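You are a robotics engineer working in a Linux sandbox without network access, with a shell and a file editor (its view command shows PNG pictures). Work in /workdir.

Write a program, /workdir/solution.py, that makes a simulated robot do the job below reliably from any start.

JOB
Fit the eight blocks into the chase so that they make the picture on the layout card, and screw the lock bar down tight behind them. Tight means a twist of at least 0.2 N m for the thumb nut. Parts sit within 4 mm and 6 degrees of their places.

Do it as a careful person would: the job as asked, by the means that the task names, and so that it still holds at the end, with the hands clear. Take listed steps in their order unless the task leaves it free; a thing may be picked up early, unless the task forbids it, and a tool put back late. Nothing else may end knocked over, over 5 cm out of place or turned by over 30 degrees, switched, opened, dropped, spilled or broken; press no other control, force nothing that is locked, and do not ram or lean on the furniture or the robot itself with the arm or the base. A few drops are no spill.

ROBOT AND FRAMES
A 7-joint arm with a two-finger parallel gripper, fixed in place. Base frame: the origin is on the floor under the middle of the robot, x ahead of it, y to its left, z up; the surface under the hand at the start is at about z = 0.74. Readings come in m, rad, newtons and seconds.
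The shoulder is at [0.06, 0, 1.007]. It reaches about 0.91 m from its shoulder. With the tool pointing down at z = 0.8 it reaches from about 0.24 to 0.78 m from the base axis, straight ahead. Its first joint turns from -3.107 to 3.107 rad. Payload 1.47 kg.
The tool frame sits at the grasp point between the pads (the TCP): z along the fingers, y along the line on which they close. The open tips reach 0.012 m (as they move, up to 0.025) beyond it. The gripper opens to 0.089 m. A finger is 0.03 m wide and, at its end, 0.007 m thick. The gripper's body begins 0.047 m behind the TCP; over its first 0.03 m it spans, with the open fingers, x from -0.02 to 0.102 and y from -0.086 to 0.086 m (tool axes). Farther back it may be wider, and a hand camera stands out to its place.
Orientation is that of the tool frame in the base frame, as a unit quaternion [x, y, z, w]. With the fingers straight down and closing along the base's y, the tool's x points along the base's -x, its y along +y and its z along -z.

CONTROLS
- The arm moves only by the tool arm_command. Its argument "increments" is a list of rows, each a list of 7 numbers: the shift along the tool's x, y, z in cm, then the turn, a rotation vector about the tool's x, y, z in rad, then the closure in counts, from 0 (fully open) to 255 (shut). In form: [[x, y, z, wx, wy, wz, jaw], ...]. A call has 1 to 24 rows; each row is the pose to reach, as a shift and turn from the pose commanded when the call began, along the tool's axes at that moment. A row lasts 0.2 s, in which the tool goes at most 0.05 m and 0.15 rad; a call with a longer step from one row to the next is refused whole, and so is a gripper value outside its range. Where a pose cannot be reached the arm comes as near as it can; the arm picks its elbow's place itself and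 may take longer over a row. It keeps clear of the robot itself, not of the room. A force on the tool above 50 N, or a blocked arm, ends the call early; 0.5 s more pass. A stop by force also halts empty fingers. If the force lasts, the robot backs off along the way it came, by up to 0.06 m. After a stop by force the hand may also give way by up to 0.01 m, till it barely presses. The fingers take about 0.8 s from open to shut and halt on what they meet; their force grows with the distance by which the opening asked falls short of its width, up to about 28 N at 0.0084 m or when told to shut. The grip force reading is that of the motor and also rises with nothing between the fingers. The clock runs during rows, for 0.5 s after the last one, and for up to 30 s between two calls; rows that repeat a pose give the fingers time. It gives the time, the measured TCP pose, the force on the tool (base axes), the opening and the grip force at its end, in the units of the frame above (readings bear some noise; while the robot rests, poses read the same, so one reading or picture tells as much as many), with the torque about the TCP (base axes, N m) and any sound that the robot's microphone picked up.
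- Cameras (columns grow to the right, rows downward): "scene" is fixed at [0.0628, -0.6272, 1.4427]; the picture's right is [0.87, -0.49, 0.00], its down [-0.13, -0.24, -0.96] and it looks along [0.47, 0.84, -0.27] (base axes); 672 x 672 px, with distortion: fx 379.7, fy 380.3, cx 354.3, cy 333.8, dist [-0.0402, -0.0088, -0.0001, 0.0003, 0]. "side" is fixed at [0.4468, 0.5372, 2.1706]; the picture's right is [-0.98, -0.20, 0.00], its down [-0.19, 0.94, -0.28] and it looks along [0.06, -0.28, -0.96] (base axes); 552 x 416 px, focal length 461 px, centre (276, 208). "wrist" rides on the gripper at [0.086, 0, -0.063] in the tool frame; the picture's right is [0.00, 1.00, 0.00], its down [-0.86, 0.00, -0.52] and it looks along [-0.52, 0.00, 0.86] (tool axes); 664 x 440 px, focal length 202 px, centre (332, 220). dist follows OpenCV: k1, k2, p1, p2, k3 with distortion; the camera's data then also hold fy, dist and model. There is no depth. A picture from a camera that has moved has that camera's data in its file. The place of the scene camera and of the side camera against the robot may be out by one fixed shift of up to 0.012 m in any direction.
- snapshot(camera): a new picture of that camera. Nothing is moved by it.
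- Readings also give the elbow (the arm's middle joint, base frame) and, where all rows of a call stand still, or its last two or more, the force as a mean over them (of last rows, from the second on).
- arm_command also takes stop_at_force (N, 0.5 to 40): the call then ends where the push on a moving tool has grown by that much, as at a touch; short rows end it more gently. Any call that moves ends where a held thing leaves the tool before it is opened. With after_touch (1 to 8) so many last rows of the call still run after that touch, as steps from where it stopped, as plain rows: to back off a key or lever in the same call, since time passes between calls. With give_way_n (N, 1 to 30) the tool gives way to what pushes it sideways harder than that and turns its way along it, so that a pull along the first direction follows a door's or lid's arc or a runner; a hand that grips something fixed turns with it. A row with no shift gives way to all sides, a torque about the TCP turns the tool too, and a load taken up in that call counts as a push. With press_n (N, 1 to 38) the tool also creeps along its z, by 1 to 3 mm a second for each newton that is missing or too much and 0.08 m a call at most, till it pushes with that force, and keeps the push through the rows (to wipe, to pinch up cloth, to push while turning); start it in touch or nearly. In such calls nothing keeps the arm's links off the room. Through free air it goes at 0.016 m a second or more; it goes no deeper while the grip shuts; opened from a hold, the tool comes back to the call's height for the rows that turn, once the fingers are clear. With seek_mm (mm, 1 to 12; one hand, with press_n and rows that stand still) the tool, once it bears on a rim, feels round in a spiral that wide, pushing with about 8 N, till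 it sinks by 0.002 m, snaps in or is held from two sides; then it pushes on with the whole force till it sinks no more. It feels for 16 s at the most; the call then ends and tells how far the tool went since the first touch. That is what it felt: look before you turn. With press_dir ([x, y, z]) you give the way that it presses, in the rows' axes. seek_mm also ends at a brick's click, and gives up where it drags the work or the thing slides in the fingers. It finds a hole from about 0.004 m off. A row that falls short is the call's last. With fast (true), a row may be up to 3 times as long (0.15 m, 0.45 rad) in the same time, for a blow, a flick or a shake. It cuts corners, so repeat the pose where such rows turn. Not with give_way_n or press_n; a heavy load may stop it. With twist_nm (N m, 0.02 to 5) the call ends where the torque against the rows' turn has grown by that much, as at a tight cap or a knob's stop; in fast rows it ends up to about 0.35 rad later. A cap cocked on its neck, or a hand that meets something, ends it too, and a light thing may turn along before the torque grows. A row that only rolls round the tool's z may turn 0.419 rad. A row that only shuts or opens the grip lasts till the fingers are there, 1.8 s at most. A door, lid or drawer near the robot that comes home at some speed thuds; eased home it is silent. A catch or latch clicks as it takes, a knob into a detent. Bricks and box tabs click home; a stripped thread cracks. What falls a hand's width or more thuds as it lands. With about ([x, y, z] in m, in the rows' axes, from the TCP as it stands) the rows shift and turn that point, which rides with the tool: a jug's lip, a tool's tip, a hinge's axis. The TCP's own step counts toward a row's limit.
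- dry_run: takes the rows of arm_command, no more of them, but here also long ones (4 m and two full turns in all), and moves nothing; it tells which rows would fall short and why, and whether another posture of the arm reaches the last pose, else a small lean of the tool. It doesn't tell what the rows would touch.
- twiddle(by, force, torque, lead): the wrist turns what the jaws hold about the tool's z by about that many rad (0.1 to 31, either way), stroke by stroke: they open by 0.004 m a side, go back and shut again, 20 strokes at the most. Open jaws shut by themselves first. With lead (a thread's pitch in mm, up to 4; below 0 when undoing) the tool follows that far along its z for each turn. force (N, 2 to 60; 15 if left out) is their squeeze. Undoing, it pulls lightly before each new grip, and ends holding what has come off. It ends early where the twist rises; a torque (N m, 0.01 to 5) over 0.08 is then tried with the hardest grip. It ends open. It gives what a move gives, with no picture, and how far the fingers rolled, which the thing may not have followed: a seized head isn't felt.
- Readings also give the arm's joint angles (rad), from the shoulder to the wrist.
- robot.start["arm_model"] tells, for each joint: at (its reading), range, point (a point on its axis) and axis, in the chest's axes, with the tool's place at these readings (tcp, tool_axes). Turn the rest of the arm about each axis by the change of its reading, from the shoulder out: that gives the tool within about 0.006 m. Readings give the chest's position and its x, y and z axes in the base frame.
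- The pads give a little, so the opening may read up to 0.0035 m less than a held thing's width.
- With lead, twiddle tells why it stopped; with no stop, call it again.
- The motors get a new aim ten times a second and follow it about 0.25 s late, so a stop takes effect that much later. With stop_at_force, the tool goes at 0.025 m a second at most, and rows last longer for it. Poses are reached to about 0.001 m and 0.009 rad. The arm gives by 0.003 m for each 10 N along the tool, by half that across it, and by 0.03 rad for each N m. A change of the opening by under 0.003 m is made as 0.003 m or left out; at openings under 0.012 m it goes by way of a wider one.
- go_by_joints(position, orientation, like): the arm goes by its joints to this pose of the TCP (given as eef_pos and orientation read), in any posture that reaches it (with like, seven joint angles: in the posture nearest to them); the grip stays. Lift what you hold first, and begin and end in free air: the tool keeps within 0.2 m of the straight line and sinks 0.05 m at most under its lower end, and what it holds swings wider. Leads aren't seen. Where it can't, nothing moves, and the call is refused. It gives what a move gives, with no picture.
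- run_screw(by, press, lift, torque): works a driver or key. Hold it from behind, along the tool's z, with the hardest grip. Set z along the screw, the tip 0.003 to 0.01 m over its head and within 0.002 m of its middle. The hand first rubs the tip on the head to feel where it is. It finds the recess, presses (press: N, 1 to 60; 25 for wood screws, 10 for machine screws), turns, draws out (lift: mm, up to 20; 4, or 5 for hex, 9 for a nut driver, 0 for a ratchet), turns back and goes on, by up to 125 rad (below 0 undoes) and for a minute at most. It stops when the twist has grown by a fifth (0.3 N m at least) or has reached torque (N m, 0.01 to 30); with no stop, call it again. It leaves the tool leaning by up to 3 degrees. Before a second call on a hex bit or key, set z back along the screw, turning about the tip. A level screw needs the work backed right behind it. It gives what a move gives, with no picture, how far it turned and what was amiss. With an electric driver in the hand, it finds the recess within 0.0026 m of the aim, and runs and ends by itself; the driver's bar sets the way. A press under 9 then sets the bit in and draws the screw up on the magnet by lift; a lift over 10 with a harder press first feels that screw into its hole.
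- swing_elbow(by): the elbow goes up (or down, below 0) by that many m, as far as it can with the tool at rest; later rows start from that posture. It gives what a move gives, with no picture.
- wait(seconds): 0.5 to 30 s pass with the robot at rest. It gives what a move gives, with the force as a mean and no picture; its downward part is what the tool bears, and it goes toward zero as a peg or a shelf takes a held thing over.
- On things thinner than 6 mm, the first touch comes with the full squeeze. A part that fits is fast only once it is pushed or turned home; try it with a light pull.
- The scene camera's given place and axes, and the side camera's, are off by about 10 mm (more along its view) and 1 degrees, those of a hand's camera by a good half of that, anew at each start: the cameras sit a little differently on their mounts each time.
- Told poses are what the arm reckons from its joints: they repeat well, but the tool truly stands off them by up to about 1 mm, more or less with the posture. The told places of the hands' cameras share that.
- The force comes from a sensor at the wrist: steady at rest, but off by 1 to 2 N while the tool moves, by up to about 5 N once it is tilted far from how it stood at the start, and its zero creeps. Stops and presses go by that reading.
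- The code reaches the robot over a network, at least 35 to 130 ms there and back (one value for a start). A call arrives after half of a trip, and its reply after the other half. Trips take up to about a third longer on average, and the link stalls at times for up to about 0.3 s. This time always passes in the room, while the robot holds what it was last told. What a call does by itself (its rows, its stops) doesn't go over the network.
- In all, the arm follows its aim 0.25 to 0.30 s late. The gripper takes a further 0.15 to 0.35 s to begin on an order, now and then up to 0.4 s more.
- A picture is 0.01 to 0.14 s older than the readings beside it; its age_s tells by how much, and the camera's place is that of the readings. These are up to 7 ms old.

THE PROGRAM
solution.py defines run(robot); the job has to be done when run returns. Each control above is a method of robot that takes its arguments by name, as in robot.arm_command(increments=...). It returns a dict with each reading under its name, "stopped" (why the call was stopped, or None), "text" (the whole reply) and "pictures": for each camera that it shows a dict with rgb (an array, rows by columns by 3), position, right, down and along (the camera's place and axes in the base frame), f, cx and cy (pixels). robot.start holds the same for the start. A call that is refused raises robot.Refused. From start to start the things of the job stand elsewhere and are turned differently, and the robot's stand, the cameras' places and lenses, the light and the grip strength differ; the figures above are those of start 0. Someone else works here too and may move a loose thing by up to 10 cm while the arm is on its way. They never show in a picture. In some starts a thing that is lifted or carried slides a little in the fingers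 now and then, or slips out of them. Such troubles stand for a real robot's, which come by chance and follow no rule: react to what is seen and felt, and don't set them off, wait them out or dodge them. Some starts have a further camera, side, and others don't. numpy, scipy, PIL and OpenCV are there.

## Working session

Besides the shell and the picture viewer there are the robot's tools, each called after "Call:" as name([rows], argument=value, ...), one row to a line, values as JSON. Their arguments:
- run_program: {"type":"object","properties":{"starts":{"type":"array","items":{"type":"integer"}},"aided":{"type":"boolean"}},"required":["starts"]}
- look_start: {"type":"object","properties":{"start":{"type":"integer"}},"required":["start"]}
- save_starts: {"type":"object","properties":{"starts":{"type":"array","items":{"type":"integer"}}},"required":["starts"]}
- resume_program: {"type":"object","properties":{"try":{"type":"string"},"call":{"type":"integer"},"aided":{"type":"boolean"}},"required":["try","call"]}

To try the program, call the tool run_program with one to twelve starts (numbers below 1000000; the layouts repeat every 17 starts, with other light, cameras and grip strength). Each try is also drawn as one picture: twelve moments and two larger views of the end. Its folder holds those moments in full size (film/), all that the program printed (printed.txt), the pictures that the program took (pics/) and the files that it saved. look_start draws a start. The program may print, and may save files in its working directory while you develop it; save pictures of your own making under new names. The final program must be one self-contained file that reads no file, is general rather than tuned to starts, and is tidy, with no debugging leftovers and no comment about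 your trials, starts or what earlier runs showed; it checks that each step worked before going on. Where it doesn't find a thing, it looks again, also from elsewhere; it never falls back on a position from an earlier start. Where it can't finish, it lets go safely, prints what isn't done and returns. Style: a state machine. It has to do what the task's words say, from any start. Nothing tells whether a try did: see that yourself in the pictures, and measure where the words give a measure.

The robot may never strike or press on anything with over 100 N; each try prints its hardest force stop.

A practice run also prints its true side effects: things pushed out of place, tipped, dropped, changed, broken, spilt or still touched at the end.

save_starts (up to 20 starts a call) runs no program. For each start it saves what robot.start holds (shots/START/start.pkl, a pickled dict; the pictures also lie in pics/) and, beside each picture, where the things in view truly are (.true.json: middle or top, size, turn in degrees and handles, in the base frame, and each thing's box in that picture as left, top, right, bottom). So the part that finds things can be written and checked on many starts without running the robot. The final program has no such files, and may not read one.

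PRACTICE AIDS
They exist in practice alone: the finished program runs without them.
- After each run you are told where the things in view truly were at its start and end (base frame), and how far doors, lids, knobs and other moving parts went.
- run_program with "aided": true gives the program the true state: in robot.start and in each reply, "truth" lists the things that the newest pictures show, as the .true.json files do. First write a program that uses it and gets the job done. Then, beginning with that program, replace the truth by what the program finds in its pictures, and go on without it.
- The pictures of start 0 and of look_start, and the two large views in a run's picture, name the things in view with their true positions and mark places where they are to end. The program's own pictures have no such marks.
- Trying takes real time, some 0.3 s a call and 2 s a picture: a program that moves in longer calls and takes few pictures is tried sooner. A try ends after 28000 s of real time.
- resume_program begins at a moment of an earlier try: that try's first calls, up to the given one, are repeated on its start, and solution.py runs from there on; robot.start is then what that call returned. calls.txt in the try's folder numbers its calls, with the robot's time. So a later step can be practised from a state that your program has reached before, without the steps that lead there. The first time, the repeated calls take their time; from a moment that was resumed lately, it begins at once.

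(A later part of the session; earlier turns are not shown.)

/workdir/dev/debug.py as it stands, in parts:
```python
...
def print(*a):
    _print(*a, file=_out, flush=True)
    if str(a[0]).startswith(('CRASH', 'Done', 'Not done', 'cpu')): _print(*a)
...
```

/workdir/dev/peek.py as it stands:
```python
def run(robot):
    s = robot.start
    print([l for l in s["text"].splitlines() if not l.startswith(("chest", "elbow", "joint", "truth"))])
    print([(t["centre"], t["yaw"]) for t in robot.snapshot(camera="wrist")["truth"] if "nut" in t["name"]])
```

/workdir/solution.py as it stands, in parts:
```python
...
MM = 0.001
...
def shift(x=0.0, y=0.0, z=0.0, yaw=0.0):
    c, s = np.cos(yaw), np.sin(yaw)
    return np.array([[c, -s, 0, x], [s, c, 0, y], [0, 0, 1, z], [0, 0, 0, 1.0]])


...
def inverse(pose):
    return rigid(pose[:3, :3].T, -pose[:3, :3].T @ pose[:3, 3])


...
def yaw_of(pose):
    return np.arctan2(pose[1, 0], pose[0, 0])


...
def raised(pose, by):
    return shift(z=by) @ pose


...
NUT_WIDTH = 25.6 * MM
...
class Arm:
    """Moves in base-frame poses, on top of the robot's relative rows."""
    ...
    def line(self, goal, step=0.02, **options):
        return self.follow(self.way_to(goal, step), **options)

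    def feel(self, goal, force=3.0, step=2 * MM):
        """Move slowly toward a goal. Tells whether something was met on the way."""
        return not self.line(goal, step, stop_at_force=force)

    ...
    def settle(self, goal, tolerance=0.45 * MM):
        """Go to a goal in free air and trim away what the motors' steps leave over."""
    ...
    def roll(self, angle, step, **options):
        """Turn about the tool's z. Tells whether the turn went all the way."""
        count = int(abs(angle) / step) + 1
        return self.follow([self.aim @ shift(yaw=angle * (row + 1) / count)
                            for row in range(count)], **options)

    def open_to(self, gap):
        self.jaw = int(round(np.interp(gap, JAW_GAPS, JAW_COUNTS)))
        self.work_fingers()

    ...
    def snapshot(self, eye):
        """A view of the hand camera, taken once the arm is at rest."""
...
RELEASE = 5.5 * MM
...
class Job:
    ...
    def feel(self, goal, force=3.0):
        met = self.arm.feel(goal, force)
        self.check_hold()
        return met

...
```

```bash
cd /workdir && cat src/60_plan.py
```

```text
# --------------------------------------------------------------------------- planning

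CARRY_HEIGHT = 45 * MM
CARRY_STEP, FREE_STEP = 10 * MM, 30 * MM
BRINK = 0.16
FINGER_ROOM = 2 * MM
RELEASE = 5.5 * MM
SET_BACK = 17.5 * MM
SLIGHT_LEANS = (0.0, -0.15)
LEANS = (0.0, -0.2, 0.2, -0.35, 0.35, -0.5, 0.5)
MOST_LEAN = np.radians(54)


def rest_poses(part, grip):
    """The most upright pose in which a held part can be put on a floor, and the pose it falls to.

    The small nut may be laid on its side from just above the floor, where the fingers' corners
    keep it from touching.
    """
    closing = grip.tool[:3, 1]
    up = np.eye(3)[0 if abs(closing[2]) > 0.7 else 2]
    ahead = np.cross(up, closing) / np.linalg.norm(np.cross(up, closing))

    def standing(degrees):
        turn = nudge([0, 0, 0, 0, np.radians(degrees), 0]) @ flat
        return raised(turn, -part.lowest(turn))

    flat = rigid([ahead, np.cross(up, ahead), up], 0)
    slight = (0, 15, -15) if part.kind == "nut" else (0, 15, -15, 30, -30)
    for degrees in slight + (90, -90, 75, -75, 105, -105, 180):
        pose = standing(degrees)
        if tilt_of(pose @ grip.tool @ DOWN) < MOST_LEAN:
            hand = carry(pose @ grip.tool, hand_points(round(grip.width / MM)))[:, 2].min()
            if hand > (-9 * MM if part.kind == "nut" and tilt_of(pose) > 1 else FINGER_ROOM):
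                return (pose if hand > FINGER_ROOM else raised(pose, 6.5 * MM - hand),
                        standing(90 * round(degrees / 90)))
    return None


@lru_cache(maxsize=None)
def rescues(part):
    """All grips on a part, each with the least tilt that the part can be given with it."""
    rests = [(grip, rest_poses(part, grip)) for grip in grips_all_round(part)]
    return [(grip, tilt_of(poses[0])) for grip, poses in rests if poses]


def righting_grips(part, most_tilt=4.0):
    """Grips on a tumbled part; the nearer to upright they can bring it, the better."""
    return [replace(grip, cost=grip.cost + 0.2 * tilt ** 2) for grip, tilt in rescues(part)
            if tilt < most_tilt]


class Planner:
    """Chooses grips, spots and ways that the arm reaches and that touch nothing."""

    def __init__(self, world, chain):
        self.world, self.chain = world, chain
        self.chance = np.random.default_rng(0)

    def lifted(self, part, pose):
        return raised(pose, max(35 * MM, self.world.table + CARRY_HEIGHT - part.lowest(pose)))

    def hover(self, part, pose, grip):
        """The tool pose from which the fingers come down on a part."""
        tool = pose @ grip.tool
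        way = tool[:3, 2] if part.tumbled else np.array([0, 0, 1])
        return shift(*way / way[2] * (self.lifted(part, pose) - pose)[2, 3]) @ tool

    def reaches(self, tool):
        """Whether the arm gets to a pose without winding up or flipping its wrist."""
        joints = self.chain.solve(tool) if abs(self.chain.polar(tool)[3]) < 2.7 else None
        return joints is not None and joints[5] > 0.15

    def workable(self, part, pose, grip, opening, left_out=()):
        """Whether the hand can come down on a part at a pose and work its fingers there."""
        tool, hover = pose @ grip.tool, self.hover(part, pose, grip)
        steps = [(tool, opening), (tool, (opening + grip.width) / 2), (tool, grip.width),
                 (between(tool, hover, 0.4), opening), (hover, opening)]
        return (all(self.world.room(*step, [part, *left_out]) > FINGER_ROOM for step in steps)
                and self.reaches(tool) and self.reaches(hover))

    def goal(self, part, grip):
        return self.world.chase @ shift(y=grip.set_back) @ part.home

    def fitting_grips(self, part):
        """The grips with which a part can be put in its place."""
        if part.kind == "nut":
            return grips_of(part, (0.0,))
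        grips = list(grips_of(part, SLIGHT_LEANS))
        if part.kind == "block":
            grips += [replace(grip, set_back=SET_BACK, cost=grip.cost + 0.02) for grip in grips]
        grips = [grip for grip in grips
                 if self.workable(part, self.goal(part, grip), grip, grip.width + MM)]
        return [grip for grip in grips
                if self.workable(part, self.goal(part, grip), grip, grip.width + RELEASE)] or grips

    def pick(self, part, pose, grips, left_out=()):
        """The best of some grips that can be taken on a part at a pose, with its opening.

        After several tries on a part, chance has a growing say, so that another grip is tried.
        """
        def effort(grip):
            _, _, _, twist, roll, pitch = self.chain.polar(pose @ grip.tool)
            return (grip.cost + 2 * MM * abs(twist) ** 1.5 + 0.15 * np.hypot(roll, pitch)
                    + 3 * MM * max(0, part.tries - 4) * self.chance.random())

        grips = sorted((grip for grip in grips if tilt_of(pose @ grip.tool @ DOWN) < MOST_LEAN),
                       key=effort)
        for spare in (14 * MM, 8 * MM):
            for grip in grips:
                opening = min(grip.width + spare, FULL_GAP)
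                if self.workable(part, pose, grip, opening, left_out):
                    return replace(grip, opening=opening)
        return None

    def clearing(self, part):
        """The part, or else a neighbour that keeps the fingers from it, with a grip to move it."""
        def grip_on(one, left_out=()):
            plain = not one.tumbled and self.pick(one, one.pose, grips_of(one, LEANS), left_out)
            return plain or self.pick(one, one.pose, righting_grips(one), left_out)

        near = [other for other in self.world.movable() if other.pose is not None
                and other is not part and apart(other.pose, part.pose) < 0.11]
        near.sort(key=lambda other: (other.fitted, apart(other.pose, part.pose)))
        in_the_way = (other for other in near if grip_on(part, [other]))
        for one in itertools.chain([part], in_the_way, near):
            grip = grip_on(one)
            if grip is not None:
                return one, grip
        raise Trouble(f"the fingers cannot get at the {part.name}")

    def free_spots(self, part, near):
        """Spots of the open table with room for a part; near ones well inside its edge first."""
        world, size = self.world, np.abs(part.boxes[:, :2]).max()
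        spots = world.chase[:2, 3] + lattice((-0.5, 0.5), (-0.5, 0.5), 0.02)
        spots = np.c_[spots, np.full(len(spots), world.table)]
        distance = np.linalg.norm((spots - self.chain.shoulder)[:, :2], axis=1)
        inland = world.inland(spots[:, :2])
        free = (0.33 < distance) & (distance < 0.62) & (inland > size + 0.04)
        card, boxes = world.card_body()
        free &= box_distance(carry(inverse(card), spots), boxes).min(1) > size + 0.05
        for pose, boxes in world.part_bodies(part) + [(world.chase, PLATE_BOXES)]:
            free &= footprint_distance(carry(inverse(pose), spots), boxes) > size + 0.035
        cost = np.linalg.norm(spots - near[:3, 3], axis=1) + 4 * np.maximum(0, BRINK - inland)
        return spots[free][np.argsort(cost[free])]

    def parking(self, part, grip, near):
        """A pose in which a held part can be put down, and then be taken up in a better grip."""
        poses = rest_poses(part, grip)
        if not poses:
            raise Trouble(f"the {part.name} cannot be put down as it is held")
        tilt = tilt_of(poses[1])
        next_grips = (righting_grips(part, tilt - 0.6) if tilt > 1
                      else self.fitting_grips(part) or grips_of(part, LEANS))
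        twists = sorted(np.linspace(-2.4, 2.4, 9), key=abs)
        for spot in self.free_spots(part, near)[::3]:
            bearing = self.chain.polar(shift(*spot) @ DOWN)[1]
            for twist in twists:
                pose, fallen = shift(*spot, bearing + twist) @ poses
                if (self.workable(part, pose, grip, grip.width + RELEASE)
                        and self.pick(part, fallen, next_grips)):
                    return pose
        raise Trouble(f"no free spot for the {part.name}")

    def ways(self, start, goal):
        """The corners of ways from a start to a goal: direct, then higher or nearer the robot."""
        first, last = self.chain.polar(start), self.chain.polar(goal)
        yield [first, last]
        for slant, lift, distance in itertools.product((0, 0.25, 0.5, -0.25), (0, 0.025, 0.06),
                                                       (1, 0.55, 0.48, 0.41, 0.34)):
            height = max(first[2], last[2]) + lift
            inner = [np.r_[min(distance, end[0]), end[1], height, end[3:]] for end in (first, last)]
            inner[0][1] += slant * (last[1] - first[1])
            yield [first, *inner, last]

    def route(self, start, goal, gap, held=None, cargo=None):
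        """Poses from a start to a goal that pass by everything, with ample room if there is any.

        A part that falls rolls on, so it is carried slowly and well inside the table's edge.
        """
        def room(pose):
            return self.world.room(pose, gap, [held], cargo)

        def inland(way):
            spots = np.array([self.chain.posed(corner)[:2, 3] for corner in way])
            return round(min(BRINK, self.world.inland(spots).min()), 2)

        def poses(way, step):
            return [pose for leg in zip(way, way[1:]) for pose in self.chain.sweep(*leg, step)]

        ways = list(self.ways(start, goal))
        if held:
            ways.sort(key=inland, reverse=True)
        at_ends = min(room(start), room(goal)) - 2 * MM
        for need, way in itertools.product((0.012, FINGER_ROOM), ways):
            if all(room(pose) > min(need, at_ends) for pose in poses(way, CARRY_STEP)):
                return poses(way, CARRY_STEP if held else FREE_STEP)
        raise Trouble("no clear way for the hand")

    def lookouts(self, spot):
        """Tool poses, in the order of the wrist's twist, from which a spot is seen closely."""
        distance, bearing = self.chain.polar(shift(*spot) @ DOWN)[:2]
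        for nearer in np.arange(0, 0.25, 0.03):
            tools = [self.chain.posed([max(distance - nearer, 0.26), bearing,
                                       self.world.table + 0.105, twist, 0, 0])
                     for twist in np.linspace(-2.1, 2.1, 15)]
            tools = [tool for tool in tools
                     if self.world.room(tool, FULL_GAP) > 0.015 and self.reaches(tool)]
            if len(tools) > 4:
                return tools
        raise Trouble("no room for a close look")

    def entry(self, part, set_back):
        """The offset from its place at which a block passes its neighbours with most room."""
        world = self.world
        offsets = lattice((-3 * MM, 3 * MM), (set_back, set_back + 5 * MM), 0.25 * MM)
        own = np.unique(body_points(part.boxes)[:, :2], axis=0) + part.home[:2, 3]
        room = np.full(len(offsets), 2.5 * MM)
        for other in world.parts:
            if other.fitted:
                local = inverse(other.pose) @ world.chase
                points = (offsets[:, None] + own).reshape(-1, 2) @ local[:2, :2].T + local[:2, 3]
                room = np.minimum(room, footprint_distance(points, other.boxes)
                                  .reshape(len(offsets), -1).min(1))
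        wanted = np.array([0, max(set_back, 2.5 * MM)])
        return offsets[np.argmax(room - 0.1 * np.abs(offsets - wanted).sum(1))]

    def twister(self, nut, yaw):
        """The tool pose that has the finger tips round the head of a nut on its stud."""
        return self.world.chase @ nut.home @ tips_at([0, 0, 16 * MM], yaw, NUT_WIDTH)

    def stroke(self, nut):
        """The widest run of hand yaws over which a nut on its stud can be turned."""
        def clear(yaw):
            tool = self.twister(nut, yaw)
            return (self.world.room(tool, NUT_WIDTH + RELEASE, [nut]) > FINGER_ROOM
                    and self.reaches(tool))

        runs = []
        for side in (0, 180):
            yaws = np.radians(side + np.arange(-45, 46, 5))
            runs += [list(run) for free, run in itertools.groupby(yaws, clear) if free]
        widest = max(runs, key=len, default=[])
        if len(widest) < 5:
            raise Trouble(f"no room to turn the {nut.name}")
        return widest[0], widest[-1]

    def pusher(self, part):
        """For a block that lags behind its place: the tool pose that has shut fingers behind it."""
        world = self.world
        x, y, z, _, _, turn = np.abs(world.offset_of(part))
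        if not (part.kind == "block" and max(x, z) < 4 * MM and y < 0.025 and turn < 0.15
                and part.pushes < 4 and world.lag_of(part) > (0.8 + 0.2 * part.pushes) * MM):
            return None
        back = part.boxes[:, 1, 1].max()
        row = part.boxes[part.boxes[:, 1, 1] > back - MM][:, 0]
        places = np.arange(row.min() + 4 * MM, row.max() - 4 * MM, 2 * MM)
        places = sorted(places, key=lambda x: abs(x - part.boxes[:, 0].mean()))
        for place, lean, yaw in itertools.product(places, (0, 0.12, 0.24), (0, np.pi)):
            x, y, _ = carry(inverse(world.chase) @ part.pose, [place, back + 16 * MM, 0])
            tool = (world.chase @ nudge([x, y + 17 * MM * lean, 5 * MM, lean, 0, 0])
                    @ tips_at([0, 0, 0], yaw, 0.0))
            if world.room(tool, 0.0, [part]) > FINGER_ROOM and self.reaches(tool):
                return tool
        return None
```

```bash
cd /workdir && cp dev/peek.py solution.py && ls -d */031* tries/031* 2>/dev/null | head -20; D=$(ls -d */031_start305 | head -1); sed -n '820,865p' $D/calls.txt | cut -c1-220
```

```text
runs/031_start300
runs/031_start301
runs/031_start302
runs/031_start303
runs/031_start304
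runs/031_start305
runs/031_start306
runs/031_start307
runs/031_start308
runs/031_start309
runs/031_start310
runs/031_start311
820 1122.8 s arm_command
821 1124.8 s arm_command
822 1126.0 s arm_command
823 1127.4 s arm_command
824 1128.2 s arm_command
825 1129.4 s arm_command
826 1131.4 s arm_command
827 1132.6 s arm_command
828 1133.9 s arm_command
829 1134.7 s arm_command
830 1135.9 s arm_command
831 1137.1 s arm_command
832 1138.8 s arm_command
833 1139.5 s arm_command
834 1140.3 s arm_command
835 1141.5 s arm_command
836 1145.5 s arm_command
837 1146.7 s arm_command
838 1147.7 s arm_command
839 1148.5 s arm_command
840 1149.6 s arm_command
841 1150.5 s arm_command
842 1152.1 s arm_command
843 1152.8 s arm_command
844 1153.6 s arm_command
845 1154.8 s arm_command
846 1159.4 s arm_command
847 1160.6 s arm_command
848 1161.5 s arm_command
849 1163.1 s arm_command
850 1165.1 s arm_command
851 1165.2 s snapshot
852 1166.2 s wait
853 1166.3 s snapshot
854 1167.3 s wait
855 1167.4 s snapshot
856 1168.4 s wait
857 1169.7 s arm_command
858 1172.8 s arm_command
```

Call:
resume_program(try="031_start305", call=847, aided=true)

```text
start 305: the program ran to its end; ended at 1161 s after 1 calls; force stops 0; side effects: none; picture: runs/041_start305/film.png
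truly, at the start (base frame, m): hook block middle [0.526, 0.082, 0.752], turned 120.0 degrees; large square block middle [0.12, 0.481, 0.752], turned 56.0 degrees; zigzag block middle [0.525, 0.245, 0.752], turned 86.0 degrees; branch block middle [0.187, 0.369, 0.752], turned -2.0 degrees; long block middle [0.138, 0.591, 0.752], turned -101.0 degrees; corner block middle [0.278, 0.449, 0.752], turned -58.0 degrees; short block middle [0.439, 0.196, 0.752], turned -115.0 degrees; small square block middle [0.466, 0.139, 0.752], turned 68.0 degrees; lock bar middle [0.778, 0.115, 0.757], turned 159.0 degrees; thumb nut middle [0.005, 0.715, 0.751], turned -119.0 degrees; thumb nut middle [0.23, 0.645, 0.751], turned -119.0 degrees
truly, at the end (base frame, m): hook block middle [0.374, 0.387, 0.762], turned -38.0 degrees; large square block middle [0.425, 0.347, 0.762], turned -38.0 degrees; zigzag block middle [0.358, 0.367, 0.762], turned -38.0 degrees; branch block middle [0.383, 0.314, 0.762], turned -38.0 degrees; long block middle [0.333, 0.337, 0.762], turned -38.0 degrees; corner block middle [0.377, 0.287, 0.762], turned -38.0 degrees; short block middle [0.307, 0.325, 0.762], turned -38.0 degrees; small square block middle [0.338, 0.301, 0.762], turned -38.0 degrees; lock bar middle [0.421, 0.407, 0.767], turned -38.0 degrees; thumb nut middle [0.39, 0.438, 0.774], turned -160.0 degrees; thumb nut middle [0.46, 0.383, 0.773], turned 111.0 degrees; layout card middle [0.508, 0.509, 0.873], turned -38.0 degrees
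['clock: 1160.6', 'eef_pos: [0.4592, 0.384, 0.8036]', 'orientation: [0.865, -0.501, 0.0, -0.001]', 'force: [0.2, -0.2, 0.2]', 'mean force: [0.14, -0.2, 0.23]', 'moment: [0.04, 0.04, -0.01]', 'finger_gap: 0.0308', 'gripper_force: 0.1']
[([0.39, 0.438, 0.774], -160.0), ([0.46, 0.383, 0.773], 111.0)]
```

Call:
resume_program(try="031_start305", call=836, aided=true)

```text
start 305: the program ran to its end; ended at 1146 s after 1 calls; force stops 0; side effects: forme nut1 is still touched; picture: runs/042_start305/film.png
truly, at the start (base frame, m): hook block middle [0.526, 0.082, 0.752], turned 120.0 degrees; large square block middle [0.12, 0.481, 0.752], turned 56.0 degrees; zigzag block middle [0.525, 0.245, 0.752], turned 86.0 degrees; branch block middle [0.187, 0.369, 0.752], turned -2.0 degrees; long block middle [0.138, 0.591, 0.752], turned -101.0 degrees; corner block middle [0.278, 0.449, 0.752], turned -58.0 degrees; short block middle [0.439, 0.196, 0.752], turned -115.0 degrees; small square block middle [0.466, 0.139, 0.752], turned 68.0 degrees; lock bar middle [0.778, 0.115, 0.757], turned 159.0 degrees; thumb nut middle [0.005, 0.715, 0.751], turned -119.0 degrees; thumb nut middle [0.23, 0.645, 0.751], turned -119.0 degrees
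truly, at the end (base frame, m): hook block middle [0.374, 0.387, 0.762], turned -38.0 degrees; large square block middle [0.425, 0.347, 0.762], turned -38.0 degrees; zigzag block middle [0.358, 0.367, 0.762], turned -38.0 degrees; branch block middle [0.383, 0.314, 0.762], turned -38.0 degrees; long block middle [0.333, 0.337, 0.762], turned -38.0 degrees; corner block middle [0.377, 0.287, 0.762], turned -38.0 degrees; short block middle [0.307, 0.325, 0.762], turned -38.0 degrees; small square block middle [0.338, 0.301, 0.762], turned -38.0 degrees; lock bar middle [0.421, 0.407, 0.767], turned -38.0 degrees; thumb nut middle [0.39, 0.438, 0.774], turned -160.0 degrees; thumb nut middle [0.46, 0.383, 0.773], turned 112.0 degrees; layout card middle [0.508, 0.509, 0.873], turned -38.0 degrees
['clock: 1145.5', 'eef_pos: [0.4593, 0.3838, 0.8034]', 'orientation: [0.888, -0.46, 0.001, 0.0]', 'force: [0.4, 0.1, 0.0]', 'moment: [0.05, -0.07, -0.07]', 'finger_gap: 0.0252', 'gripper_force: 22.9', 'stopped in row 15: the torque grew by the amount asked; the commanded pose is now the measured one']
[([0.39, 0.438, 0.774], -160.0), ([0.46, 0.383, 0.773], 112.0)]
```

Call:
resume_program(try="031_start305", call=831, aided=true)

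```text
start 305: the program ran to its end; ended at 1137 s after 1 calls; force stops 0; side effects: forme nut1 is still touched; picture: runs/043_start305/film.png
truly, at the start (base frame, m): hook block middle [0.526, 0.082, 0.752], turned 120.0 degrees; large square block middle [0.12, 0.481, 0.752], turned 56.0 degrees; zigzag block middle [0.525, 0.245, 0.752], turned 86.0 degrees; branch block middle [0.187, 0.369, 0.752], turned -2.0 degrees; long block middle [0.138, 0.591, 0.752], turned -101.0 degrees; corner block middle [0.278, 0.449, 0.752], turned -58.0 degrees; short block middle [0.439, 0.196, 0.752], turned -115.0 degrees; small square block middle [0.466, 0.139, 0.752], turned 68.0 degrees; lock bar middle [0.778, 0.115, 0.757], turned 159.0 degrees; thumb nut middle [0.005, 0.715, 0.751], turned -119.0 degrees; thumb nut middle [0.23, 0.645, 0.751], turned -119.0 degrees
truly, at the end (base frame, m): hook block middle [0.374, 0.387, 0.762], turned -38.0 degrees; large square block middle [0.425, 0.347, 0.762], turned -38.0 degrees; zigzag block middle [0.358, 0.367, 0.762], turned -38.0 degrees; branch block middle [0.383, 0.314, 0.762], turned -38.0 degrees; long block middle [0.333, 0.337, 0.762], turned -38.0 degrees; corner block middle [0.377, 0.287, 0.762], turned -38.0 degrees; short block middle [0.307, 0.325, 0.762], turned -38.0 degrees; small square block middle [0.338, 0.301, 0.762], turned -38.0 degrees; lock bar middle [0.422, 0.408, 0.767], turned -38.0 degrees; thumb nut middle [0.39, 0.438, 0.773], turned 121.0 degrees; thumb nut middle [0.46, 0.383, 0.773], turned 113.0 degrees; layout card middle [0.508, 0.509, 0.873], turned -38.0 degrees
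['clock: 1137.1', 'eef_pos: [0.4594, 0.3837, 0.8035]', 'orientation: [0.983, -0.182, 0.001, 0.001]', 'force: [0.5, -0.4, 0.2]', 'moment: [0.07, 0.02, -0.18]', 'finger_gap: 0.0252', 'gripper_force: 22.8', 'stopped in row 3: the torque grew by the amount asked; the commanded pose is now the measured one']
[([0.39, 0.438, 0.773], 121.0), ([0.46, 0.383, 0.773], 113.0)]
```

Call:
resume_program(try="031_start305", call=834, aided=true)

```text
start 305: the program ran to its end; ended at 1140 s after 1 calls; force stops 0; side effects: none; picture: runs/044_start305/film.png
truly, at the start (base frame, m): hook block middle [0.526, 0.082, 0.752], turned 120.0 degrees; large square block middle [0.12, 0.481, 0.752], turned 56.0 degrees; zigzag block middle [0.525, 0.245, 0.752], turned 86.0 degrees; branch block middle [0.187, 0.369, 0.752], turned -2.0 degrees; long block middle [0.138, 0.591, 0.752], turned -101.0 degrees; corner block middle [0.278, 0.449, 0.752], turned -58.0 degrees; short block middle [0.439, 0.196, 0.752], turned -115.0 degrees; small square block middle [0.466, 0.139, 0.752], turned 68.0 degrees; lock bar middle [0.778, 0.115, 0.757], turned 159.0 degrees; thumb nut middle [0.005, 0.715, 0.751], turned -119.0 degrees; thumb nut middle [0.23, 0.645, 0.751], turned -119.0 degrees
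truly, at the end (base frame, m): hook block middle [0.374, 0.387, 0.762], turned -38.0 degrees; large square block middle [0.425, 0.347, 0.762], turned -38.0 degrees; zigzag block middle [0.358, 0.367, 0.762], turned -38.0 degrees; branch block middle [0.383, 0.314, 0.762], turned -38.0 degrees; long block middle [0.333, 0.337, 0.762], turned -38.0 degrees; corner block middle [0.377, 0.287, 0.762], turned -38.0 degrees; short block middle [0.307, 0.325, 0.762], turned -38.0 degrees; small square block middle [0.338, 0.301, 0.762], turned -38.0 degrees; lock bar middle [0.422, 0.408, 0.767], turned -38.0 degrees; thumb nut middle [0.39, 0.438, 0.773], turned 121.0 degrees; thumb nut middle [0.46, 0.383, 0.773], turned 113.0 degrees; layout card middle [0.508, 0.509, 0.873], turned -38.0 degrees
['clock: 1140.3', 'eef_pos: [0.4594, 0.3837, 0.8035]', 'orientation: [0.975, -0.221, 0.001, 0.001]', 'force: [-0.1, -0.2, 0.1]', 'moment: [0.03, -0.01, -0.02]', 'finger_gap: 0.0315', 'gripper_force: 0.0']
[([0.39, 0.438, 0.773], 121.0), ([0.46, 0.383, 0.773], 113.0)]
```

Call:
resume_program(try="031_start305", call=835, aided=true)

```text
start 305: the program ran to its end; ended at 1142 s after 1 calls; force stops 0; side effects: forme nut1 is still touched; picture: runs/045_start305/film.png
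truly, at the start (base frame, m): hook block middle [0.526, 0.082, 0.752], turned 120.0 degrees; large square block middle [0.12, 0.481, 0.752], turned 56.0 degrees; zigzag block middle [0.525, 0.245, 0.752], turned 86.0 degrees; branch block middle [0.187, 0.369, 0.752], turned -2.0 degrees; long block middle [0.138, 0.591, 0.752], turned -101.0 degrees; corner block middle [0.278, 0.449, 0.752], turned -58.0 degrees; short block middle [0.439, 0.196, 0.752], turned -115.0 degrees; small square block middle [0.466, 0.139, 0.752], turned 68.0 degrees; lock bar middle [0.778, 0.115, 0.757], turned 159.0 degrees; thumb nut middle [0.005, 0.715, 0.751], turned -119.0 degrees; thumb nut middle [0.23, 0.645, 0.751], turned -119.0 degrees
truly, at the end (base frame, m): hook block middle [0.374, 0.387, 0.762], turned -38.0 degrees; large square block middle [0.425, 0.347, 0.762], turned -38.0 degrees; zigzag block middle [0.358, 0.367, 0.762], turned -38.0 degrees; branch block middle [0.383, 0.314, 0.762], turned -38.0 degrees; long block middle [0.333, 0.337, 0.762], turned -38.0 degrees; corner block middle [0.377, 0.287, 0.762], turned -38.0 degrees; short block middle [0.307, 0.325, 0.762], turned -38.0 degrees; small square block middle [0.338, 0.301, 0.762], turned -38.0 degrees; lock bar middle [0.422, 0.408, 0.767], turned -38.0 degrees; thumb nut middle [0.39, 0.438, 0.773], turned 121.0 degrees; thumb nut middle [0.46, 0.383, 0.773], turned 113.0 degrees; layout card middle [0.508, 0.509, 0.873], turned -38.0 degrees
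['clock: 1141.5', 'eef_pos: [0.4594, 0.3837, 0.8036]', 'orientation: [0.975, -0.221, 0.001, 0.001]', 'force: [-1.0, -1.0, 1.5]', 'mean force: [-0.07, -0.25, 0.36]', 'moment: [0.03, 0.0, -0.03]', 'finger_gap: 0.0255', 'gripper_force: 23.3']
[([0.39, 0.438, 0.773], 121.0), ([0.46, 0.383, 0.773], 113.0)]
```

```bash
cd /workdir && cat > dev/p1.py <<'EOF'

# ---- practice: twist against hand angle at several grip heights
def run(robot):
    robot.start["pictures"] = robot.snapshot(camera="wrist")["pictures"]
    arm = Arm(robot)
    def nuts():
        return [(t["centre"], t["yaw"]) for t in robot.snapshot(camera="wrist")["truth"] if "nut" in t["name"] or "bar" in t["name"]]
    print([t for t in robot.snapshot(camera="wrist")["truth"] if "nut" in t["name"]])
    base = arm.aim
    for dz in (0, -3, 3, 0):
        arm.open_to(NUT_WIDTH + RELEASE)
        arm.line(raised(base, dz * MM))
        m0 = robot.wait(seconds=1)["moment"][2]
        arm.open_to(0)
        out = []
        for k in range(24):
            r = arm.reply
            out.append("%.1f:%.2f/%.1f" % (np.degrees(yaw_of(inverse(base) @ arm.tool)), r["moment"][2] - m0, arm.gap / MM))
            arm.roll(0.025, 0.04)
        print("dz", dz, " ".join(out), nuts())
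    arm.open_to(NUT_WIDTH + RELEASE)
EOF
cat src/*.py dev/p1.py > solution.py; ls runs/031_start305; cat dev/fin.py | head -40
```

```text
calls.txt
film
film.png
pics
printed.txt
solution.py
# fin.py BATCH : worst true offset of blocks in the last review views
from lib import *
from lib import _W
for r in sorted(glob.glob('/workdir/runs/%s_*'%sys.argv[1])):
    L=pickle.load(open(r+'/log.pkl','rb'));c=L[-1]['chase'];o={}
    for l in L:
        for t in l['truth'] or []:
            for p in _W.parts[:8]:
                if p.name==t['name']: o[p.name]=carry(inverse(c@p.home),t['centre'])*1e3-[0,0,11.8]
    print(r[-8:],len(o),np.abs(list(o.values())).max(0).round(1),end=' | ')
```

Call:
resume_program(try="031_start305", call=834, aided=true)

```text
start 305: the program ran to its end; ended at 1239 s after 119 calls; force stops 0; side effects: none; picture: runs/046_start305/film.png
truly, at the start (base frame, m): hook block middle [0.526, 0.082, 0.752], turned 120.0 degrees; large square block middle [0.12, 0.481, 0.752], turned 56.0 degrees; zigzag block middle [0.525, 0.245, 0.752], turned 86.0 degrees; branch block middle [0.187, 0.369, 0.752], turned -2.0 degrees; long block middle [0.138, 0.591, 0.752], turned -101.0 degrees; corner block middle [0.278, 0.449, 0.752], turned -58.0 degrees; short block middle [0.439, 0.196, 0.752], turned -115.0 degrees; small square block middle [0.466, 0.139, 0.752], turned 68.0 degrees; lock bar middle [0.778, 0.115, 0.757], turned 159.0 degrees; thumb nut middle [0.005, 0.715, 0.751], turned -119.0 degrees; thumb nut middle [0.23, 0.645, 0.751], turned -119.0 degrees
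truly, at the end (base frame, m): hook block middle [0.374, 0.387, 0.762], turned -38.0 degrees; large square block middle [0.425, 0.347, 0.762], turned -38.0 degrees; zigzag block middle [0.358, 0.367, 0.762], turned -38.0 degrees; branch block middle [0.383, 0.314, 0.762], turned -38.0 degrees; long block middle [0.333, 0.337, 0.762], turned -38.0 degrees; corner block middle [0.377, 0.287, 0.762], turned -38.0 degrees; short block middle [0.307, 0.325, 0.762], turned -38.0 degrees; small square block middle [0.338, 0.301, 0.762], turned -38.0 degrees; lock bar middle [0.421, 0.407, 0.767], turned -38.0 degrees; thumb nut middle [0.39, 0.438, 0.774], turned -159.0 degrees; thumb nut middle [0.46, 0.383, 0.773], turned 107.0 degrees; layout card middle [0.508, 0.509, 0.873], turned -38.0 degrees
[{'name': 'thumb nut', 'centre': [0.39, 0.438, 0.773], 'size': [0.026, 0.026, 0.023], 'yaw': 121.0, 'tilt': 0, 'foot_top_z': [0.762, 0.785]}, {'name': 'thumb nut', 'centre': [0.46, 0.383, 0.773], 'size': [0.026, 0.026, 0.023], 'yaw': 113.0, 'tilt': 0, 'foot_top_z': [0.762, 0.785]}]
dz 0 0.0:0.03/25.5 0.8:0.26/25.5 2.2:0.21/25.5 4.0:0.20/25.5 5.4:0.23/25.9 6.7:0.21/25.9 8.3:0.20/25.9 10.0:0.18/25.9 11.3:0.18/25.9 12.5:0.15/25.9 14.0:0.12/25.9 15.6:0.13/25.9 16.9:0.11/25.9 18.4:0.09/25.5 19.8:0.06/25.5 21.5:0.03/25.5 23.1:0.03/25.2 24.5:0.08/25.2 25.5:0.14/25.2 26.9:0.18/25.2 28.4:0.21/25.2 29.6:0.29/25.2 31.0:0.31/25.5 32.5:0.30/25.5 [([0.421, 0.407, 0.767], -38.0), ([0.39, 0.438, 0.774], -159.0), ([0.46, 0.383, 0.773], 112.0)]
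dz -3 0.2:0.01/25.2 1.3:0.28/25.2 2.8:0.27/25.5 4.0:0.23/25.5 5.4:0.25/25.5 7.0:0.20/25.5 8.4:0.21/25.9 10.0:0.20/25.9 11.5:0.19/25.9 12.7:0.18/25.9 14.4:0.15/25.9 15.9:0.12/25.9 17.2:0.14/25.9 18.6:0.12/25.9 20.0:0.11/25.5 21.7:0.07/25.5 23.5:0.06/25.5 24.4:0.03/25.5 26.2:0.03/25.2 27.4:0.10/25.2 28.7:0.15/25.2 29.9:0.20/25.2 31.3:0.25/25.2 33.0:0.26/25.5 [([0.421, 0.407, 0.767], -38.0), ([0.39, 0.438, 0.774], -159.0), ([0.46, 0.383, 0.773], 110.0)]
dz 3 0.5:0.00/25.2 1.5:0.23/25.2 2.7:0.28/25.2 4.0:0.28/25.5 5.8:0.24/25.5 7.1:0.24/25.5 8.6:0.24/25.5 9.8:0.22/25.9 11.3:0.20/25.9 12.9:0.17/25.9 14.2:0.19/25.9 15.8:0.15/25.9 17.4:0.14/25.9 18.8:0.13/25.9 20.1:0.12/25.9 21.6:0.11/25.9 23.0:0.09/25.5 24.5:0.07/25.5 25.9:0.02/25.5 27.4:0.02/25.5 28.9:0.08/25.2 30.2:0.13/25.2 31.3:0.15/25.2 32.9:0.19/25.2 [([0.421, 0.407, 0.767], -38.0), ([0.39, 0.438, 0.774], -159.0), ([0.46, 0.383, 0.773], 108.0)]
dz 0 0.7:0.01/25.2 1.3:0.18/25.2 2.7:0.23/25.2 4.1:0.27/25.2 5.4:0.30/25.5 7.1:0.27/25.5 8.3:0.24/25.5 10.3:0.22/25.5 11.4:0.19/25.9 12.6:0.19/25.9 14.2:0.20/25.9 15.8:0.18/25.9 16.9:0.14/25.9 18.9:0.14/25.9 20.1:0.13/25.9 21.6:0.11/25.9 23.1:0.11/25.9 24.6:0.09/25.5 25.8:0.07/25.5 27.3:0.03/25.5 28.9:0.02/25.5 30.0:0.06/25.2 31.3:0.11/25.2 32.8:0.16/25.2 [([0.421, 0.407, 0.767], -38.0), ([0.39, 0.438, 0.774], -159.0), ([0.46, 0.383, 0.773], 107.0)]
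```

```bash
cd /workdir && cat > dev/p2.py <<'EOF'

# ---- practice: undo and retighten in small steps
def run(robot):
    robot.start["pictures"] = robot.snapshot(camera="wrist")["pictures"]
    arm = Arm(robot)
    def nuts():
        return [(t["centre"], t["yaw"]) for t in robot.snapshot(camera="wrist")["truth"] if "nut" in t["name"] or "bar" in t["name"]]
    base = arm.aim
    def curve(base, steps):
        out = []
        for s in steps:
            arm.roll(s, 0.04)
            out.append("%.1f:%.2f/%.1f" % (np.degrees(yaw_of(inverse(base) @ arm.tool)), arm.reply["moment"][2] - m0, arm.gap / MM))
        print(" ".join(out), nuts())
    left = shift(-0.088 * np.cos(np.radians(-38)), -0.088 * np.sin(np.radians(-38))) @ base
    arm.line(raised(base, 0.04)); arm.line(raised(left, 0.04)); arm.feel(left, 4.0); arm.settle(left)
    m0 = robot.wait(seconds=1)["moment"][2]
    arm.open_to(0)
    print("left", arm.reply["moment"], arm.reply["force"], nuts())
    curve(left, [-0.012] * 14)
    curve(left, [0.012] * 14)
    curve(left, [0.012] * 6)
    curve(left, [0.012] * 6)
    curve(left, [0.012] * 6)
    curve(left, [-0.012] * 24)
    arm.open_to(NUT_WIDTH + RELEASE)
EOF
cat src/*.py dev/p2.py > solution.py
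```

```text
(no output)
```

Call:
resume_program(try="031_start305", call=834, aided=true)

```text
start 305: the program ran to its end; ended at 1213 s after 90 calls; force stops 0; side effects: none; picture: runs/047_start305/film.png
truly, at the start (base frame, m): hook block middle [0.526, 0.082, 0.752], turned 120.0 degrees; large square block middle [0.12, 0.481, 0.752], turned 56.0 degrees; zigzag block middle [0.525, 0.245, 0.752], turned 86.0 degrees; branch block middle [0.187, 0.369, 0.752], turned -2.0 degrees; long block middle [0.138, 0.591, 0.752], turned -101.0 degrees; corner block middle [0.278, 0.449, 0.752], turned -58.0 degrees; short block middle [0.439, 0.196, 0.752], turned -115.0 degrees; small square block middle [0.466, 0.139, 0.752], turned 68.0 degrees; lock bar middle [0.778, 0.115, 0.757], turned 159.0 degrees; thumb nut middle [0.005, 0.715, 0.751], turned -119.0 degrees; thumb nut middle [0.23, 0.645, 0.751], turned -119.0 degrees
truly, at the end (base frame, m): hook block middle [0.374, 0.387, 0.762], turned -38.0 degrees; large square block middle [0.425, 0.347, 0.762], turned -38.0 degrees; zigzag block middle [0.358, 0.367, 0.762], turned -38.0 degrees; branch block middle [0.383, 0.314, 0.762], turned -38.0 degrees; long block middle [0.333, 0.337, 0.762], turned -38.0 degrees; corner block middle [0.377, 0.287, 0.762], turned -38.0 degrees; short block middle [0.307, 0.325, 0.762], turned -38.0 degrees; small square block middle [0.338, 0.301, 0.762], turned -38.0 degrees; lock bar middle [0.422, 0.408, 0.767], turned -38.0 degrees; thumb nut middle [0.39, 0.438, 0.773], turned 114.0 degrees; thumb nut middle [0.46, 0.383, 0.773], turned 113.0 degrees; layout card middle [0.508, 0.509, 0.873], turned -38.0 degrees
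left [0.17, -0.06, 0.02] [0.4, 0.2, 0.2] [([0.422, 0.408, 0.767], -38.0), ([0.39, 0.438, 0.773], 121.0), ([0.46, 0.383, 0.773], 113.0)]
-0.6:-0.02/25.9 -0.9:-0.05/25.9 -2.0:-0.03/25.9 -2.5:-0.02/25.9 -3.2:-0.02/25.9 -3.9:-0.03/25.9 -4.6:-0.03/25.9 -5.1:-0.03/25.9 -6.0:-0.02/25.9 -6.7:-0.03/25.9 -7.4:-0.03/25.9 -8.1:-0.03/25.9 -8.5:-0.02/25.9 -9.4:-0.03/25.9 [([0.422, 0.408, 0.767], -38.0), ([0.39, 0.438, 0.773], 130.0), ([0.46, 0.383, 0.773], 113.0)]
-9.1:0.02/25.9 -8.3:0.02/25.9 -7.6:0.01/25.9 -6.9:0.02/25.9 -6.2:0.02/25.9 -5.5:0.02/25.9 -4.7:0.02/25.9 -4.1:0.03/25.9 -3.4:0.03/25.9 -2.7:0.03/25.9 -2.0:0.02/25.9 -1.4:0.05/25.9 -0.8:0.04/25.9 -0.1:0.05/25.9 [([0.422, 0.408, 0.767], -38.0), ([0.39, 0.438, 0.773], 121.0), ([0.46, 0.383, 0.773], 113.0)]
0.9:0.07/25.9 1.3:0.08/25.9 2.0:0.09/25.9 2.8:0.07/25.9 3.2:0.09/25.9 4.0:0.07/25.9 [([0.422, 0.408, 0.767], -38.0), ([0.39, 0.438, 0.773], 116.0), ([0.46, 0.383, 0.773], 113.0)]
4.9:0.07/25.9 5.3:0.13/25.9 6.0:0.10/25.9 6.9:0.15/25.9 7.2:0.19/25.9 7.9:0.18/25.9 [([0.422, 0.408, 0.767], -38.0), ([0.39, 0.438, 0.773], 113.0), ([0.46, 0.383, 0.773], 113.0)]
8.8:0.14/25.9 9.5:0.16/25.9 10.3:0.12/25.9 10.7:0.17/25.9 11.4:0.14/25.9 12.4:0.12/25.9 [([0.422, 0.408, 0.767], -38.0), ([0.39, 0.438, 0.773], 113.0), ([0.46, 0.383, 0.773], 113.0)]
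12.2:-0.14/25.9 11.3:-0.16/25.9 10.9:-0.15/25.9 10.1:-0.15/25.9 9.3:-0.12/25.9 8.9:-0.09/25.9 8.1:-0.13/25.9 7.1:-0.11/25.9 6.9:-0.12/25.9 5.9:-0.08/25.9 5.3:-0.12/25.9 4.5:-0.10/25.5 3.9:-0.10/25.5 2.9:-0.08/25.5 2.7:-0.07/25.5 1.6:-0.06/25.5 1.1:-0.08/25.5 0.5:-0.04/25.5 -0.6:-0.01/25.5 -1.1:-0.03/25.5 -1.8:-0.03/25.2 -2.4:-0.06/25.2 -2.9:-0.08/25.2 -3.8:-0.12/25.2 [([0.422, 0.408, 0.767], -38.0), ([0.39, 0.438, 0.773], 114.0), ([0.46, 0.383, 0.773], 113.0)]
```

```bash
cd /workdir && cp dev/peek.py solution.py && sed -n '628,658p' runs/031_start305/calls.txt | tr '\n' ';'
```

```text
628 861.5 s arm_command;629 862.7 s arm_command;630 864.5 s arm_command;631 865.7 s arm_command;632 867.1 s arm_command;633 867.8 s arm_command;634 869.0 s arm_command;635 870.8 s arm_command;636 872.0 s arm_command;637 873.4 s arm_command;638 874.1 s arm_command;639 875.3 s arm_command;640 877.0 s arm_command;641 878.2 s arm_command;642 879.2 s arm_command;643 879.9 s arm_command;644 881.1 s arm_command;645 884.7 s arm_command;646 885.9 s arm_command;647 886.7 s arm_command;648 887.5 s arm_command;649 888.6 s arm_command;650 891.9 s arm_command;651 893.0 s arm_command;652 894.0 s arm_command;653 894.8 s arm_command;654 896.0 s arm_command;655 901.0 s arm_command;656 902.2 s arm_command;657 903.1 s arm_command;658 908.6 s arm_command;
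```

Call:
resume_program(try="031_start305", call=650, aided=true)

```text
start 305: the program ran to its end; ended at 892 s after 1 calls; force stops 0; side effects: forme nut0 is still touched; picture: runs/048_start305/film.png
truly, at the start (base frame, m): hook block middle [0.526, 0.082, 0.752], turned 120.0 degrees; large square block middle [0.12, 0.481, 0.752], turned 56.0 degrees; zigzag block middle [0.525, 0.245, 0.752], turned 86.0 degrees; branch block middle [0.187, 0.369, 0.752], turned -2.0 degrees; long block middle [0.138, 0.591, 0.752], turned -101.0 degrees; corner block middle [0.278, 0.449, 0.752], turned -58.0 degrees; short block middle [0.439, 0.196, 0.752], turned -115.0 degrees; small square block middle [0.466, 0.139, 0.752], turned 68.0 degrees; lock bar middle [0.778, 0.115, 0.757], turned 159.0 degrees; thumb nut middle [0.005, 0.715, 0.751], turned -119.0 degrees; thumb nut middle [0.23, 0.645, 0.751], turned -119.0 degrees
truly, at the end (base frame, m): hook block middle [0.374, 0.387, 0.762], turned -38.0 degrees; large square block middle [0.425, 0.347, 0.762], turned -38.0 degrees; zigzag block middle [0.358, 0.367, 0.762], turned -38.0 degrees; branch block middle [0.383, 0.314, 0.762], turned -38.0 degrees; long block middle [0.333, 0.337, 0.762], turned -38.0 degrees; corner block middle [0.377, 0.287, 0.762], turned -38.0 degrees; short block middle [0.307, 0.325, 0.762], turned -38.0 degrees; small square block middle [0.338, 0.301, 0.762], turned -38.0 degrees; lock bar middle [0.422, 0.408, 0.767], turned -38.0 degrees; thumb nut middle [0.39, 0.438, 0.773], turned 122.0 degrees; thumb nut middle [0.23, 0.645, 0.751], turned -119.0 degrees; layout card middle [0.508, 0.509, 0.873], turned -38.0 degrees
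['clock: 891.9', 'eef_pos: [0.3898, 0.4384, 0.8029]', 'orientation: [0.925, -0.379, -0.001, 0.001]', 'force: [0.0, -0.1, 0.3]', 'moment: [0.04, 0.02, -0.1]', 'finger_gap: 0.0252', 'gripper_force: 22.9', 'stopped in row 11: the torque grew by the amount asked; the commanded pose is now the measured one']
[([0.39, 0.438, 0.773], 122.0), ([0.23, 0.645, 0.751], -119.0)]
```

```bash
cd /workdir && cat > dev/p3.py <<'EOF'

# ---- practice: tighten in turn, then undo
def run(robot):
    robot.start["pictures"] = robot.snapshot(camera="wrist")["pictures"]
    arm = Arm(robot)
    def nuts():
        return [(t["centre"], t["yaw"]) for t in robot.snapshot(camera="wrist")["truth"] if "nut" in t["name"] or "bar" in t["name"]]
    right = arm.aim
    left = shift(-0.088 * np.cos(np.radians(-38)), -0.088 * np.sin(np.radians(-38))) @ right
    def visit(name, base, step, target, most):
        arm.open_to(NUT_WIDTH + RELEASE)
        arm.line(raised(arm.aim, 0.03)); arm.line(raised(base, 0.03)); arm.line(base, 0.008); arm.settle(base)
        m0 = robot.wait(seconds=1)["moment"][2]
        arm.open_to(0)
        out = []
        for k in range(most):
            arm.roll(step, 0.04)
            m = arm.reply["moment"][2] - m0
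            out.append("%.1f:%.2f/%.1f" % (np.degrees(yaw_of(inverse(base) @ arm.tool)), m, arm.gap / MM - 25))
            if m >= target: break
        arm.open_to(NUT_WIDTH + RELEASE)
        print(name, " ".join(out), [n[1] for n in nuts()])
    for k in range(4):
        visit("L", left, 0.025, 0.26, 36)
        visit("R", right, 0.025, 0.26, 36)
    visit("undo L", left, -0.02, 1, 24)
EOF
cat src/*.py dev/p3.py > solution.py
```

```text
(no output)
```

Call:
resume_program(try="031_start305", call=834, aided=true)

```text
start 305: the program ran to its end; ended at 1296 s after 169 calls; force stops 0; side effects: none; picture: runs/049_start305/film.png
truly, at the start (base frame, m): hook block middle [0.526, 0.082, 0.752], turned 120.0 degrees; large square block middle [0.12, 0.481, 0.752], turned 56.0 degrees; zigzag block middle [0.525, 0.245, 0.752], turned 86.0 degrees; branch block middle [0.187, 0.369, 0.752], turned -2.0 degrees; long block middle [0.138, 0.591, 0.752], turned -101.0 degrees; corner block middle [0.278, 0.449, 0.752], turned -58.0 degrees; short block middle [0.439, 0.196, 0.752], turned -115.0 degrees; small square block middle [0.466, 0.139, 0.752], turned 68.0 degrees; lock bar middle [0.778, 0.115, 0.757], turned 159.0 degrees; thumb nut middle [0.005, 0.715, 0.751], turned -119.0 degrees; thumb nut middle [0.23, 0.645, 0.751], turned -119.0 degrees
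truly, at the end (base frame, m): hook block middle [0.374, 0.387, 0.762], turned -38.0 degrees; large square block middle [0.425, 0.347, 0.762], turned -38.0 degrees; zigzag block middle [0.358, 0.367, 0.762], turned -38.0 degrees; branch block middle [0.383, 0.314, 0.762], turned -38.0 degrees; long block middle [0.333, 0.337, 0.762], turned -38.0 degrees; corner block middle [0.377, 0.287, 0.762], turned -38.0 degrees; short block middle [0.307, 0.325, 0.762], turned -38.0 degrees; small square block middle [0.338, 0.301, 0.762], turned -38.0 degrees; lock bar middle [0.422, 0.408, 0.767], turned -38.0 degrees; thumb nut middle [0.39, 0.438, 0.774], turned 135.0 degrees; thumb nut middle [0.46, 0.383, 0.773], turned 109.0 degrees; layout card middle [0.508, 0.509, 0.873], turned -38.0 degrees
L 1.4:0.08/0.9 2.8:0.09/0.9 4.1:0.11/0.9 5.6:0.14/0.9 6.9:0.14/0.9 8.2:0.17/0.9 9.6:0.17/0.9 11.3:0.16/0.9 12.5:0.12/0.9 14.1:0.14/0.9 15.4:0.11/0.9 17.0:0.10/0.9 18.5:0.08/0.5 20.0:0.06/0.5 21.7:0.02/0.5 22.8:0.02/0.5 24.5:0.04/0.2 25.8:0.09/0.2 27.0:0.17/0.2 28.2:0.15/0.2 29.7:0.24/0.2 31.0:0.26/0.2 [-38.0, 110.0, 113.0]
R 1.2:0.23/0.5 2.5:0.30/0.5 [-38.0, 110.0, 111.0]
L 1.3:0.25/0.2 2.3:0.27/0.2 [-38.0, 110.0, 111.0]
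R 0.9:0.27/0.2 [-38.0, 110.0, 111.0]
L 1.1:0.17/0.2 2.1:0.21/0.2 4.0:0.29/0.5 [-38.0, 109.0, 111.0]
R 0.8:0.26/0.2 [-38.0, 109.0, 111.0]
L 1.2:0.18/0.2 2.3:0.19/0.2 4.0:0.27/0.2 [-38.0, 108.0, 111.0]
R 0.8:0.25/0.2 2.2:0.24/0.2 4.0:0.24/0.5 5.3:0.24/0.5 6.9:0.14/0.5 8.3:0.22/0.5 9.6:0.17/0.9 11.2:0.18/0.9 12.5:0.16/0.9 14.2:0.15/0.9 15.3:0.15/0.9 16.9:0.15/0.9 18.3:0.10/0.9 19.7:0.10/0.9 21.2:0.10/0.5 22.8:0.09/0.5 24.5:0.07/0.5 25.6:0.03/0.5 27.2:0.02/0.2 28.5:0.10/0.2 29.9:0.16/0.2 31.2:0.21/0.2 32.5:0.26/0.2 [-38.0, 108.0, 109.0]
undo L -0.6:-0.20/0.2 -1.8:-0.19/0.2 -3.1:-0.20/0.2 -4.2:-0.15/0.2 -5.5:-0.18/0.2 -6.7:-0.14/0.2 -7.9:-0.12/0.2 -9.0:-0.11/0.2 -10.4:-0.07/0.2 -11.3:-0.04/0.2 -12.7:-0.06/0.2 -13.7:-0.03/0.2 -14.9:-0.04/0.2 -15.8:-0.02/0.2 -17.4:-0.02/0.2 -18.3:-0.02/0.2 -19.4:-0.01/0.2 -20.6:-0.02/0.2 -21.6:-0.01/0.2 -22.9:-0.02/0.2 -24.2:-0.01/0.2 -25.1:-0.02/0.2 -26.2:-0.02/0.2 -27.7:0.00/0.2 [-38.0, 135.0, 109.0]
```

```bash
cd /workdir && cat > dev/p4.py <<'EOF'

# ---- practice: undo and retighten the nut under the hand
def run(robot):
    robot.start["pictures"] = robot.snapshot(camera="wrist")["pictures"]
    arm = Arm(robot)
    def nuts():
        return [(t["centre"], t["yaw"], t["tilt"], t["foot_top_z"]) for t in robot.snapshot(camera="wrist")["truth"] if "nut" in t["name"] or "bar" in t["name"]]
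    base = arm.aim
    def curve(base, steps):
        out = []
        for s in steps:
            arm.roll(s, 0.04)
            out.append("%.1f:%.2f/%.1f" % (np.degrees(yaw_of(inverse(base) @ arm.tool)), arm.reply["moment"][2] - m0, arm.gap / MM - 25))
        print(" ".join(out), nuts())
    m0 = robot.wait(seconds=1)["moment"][2]
    arm.open_to(0)
    print("left", arm.reply["moment"], arm.reply["force"], nuts())
    curve(base, [0.02] * 8)
    curve(base, [0.02] * 8)
    curve(base, [0.02] * 8)
    curve(base, [0.02] * 8)
    curve(base, [-0.02] * 12)
    curve(base, [-0.02] * 12)
    curve(base, [-0.02] * 12)
    arm.open_to(NUT_WIDTH + RELEASE)
EOF
cat src/*.py dev/p4.py > solution.py
```

```text
(no output)
```

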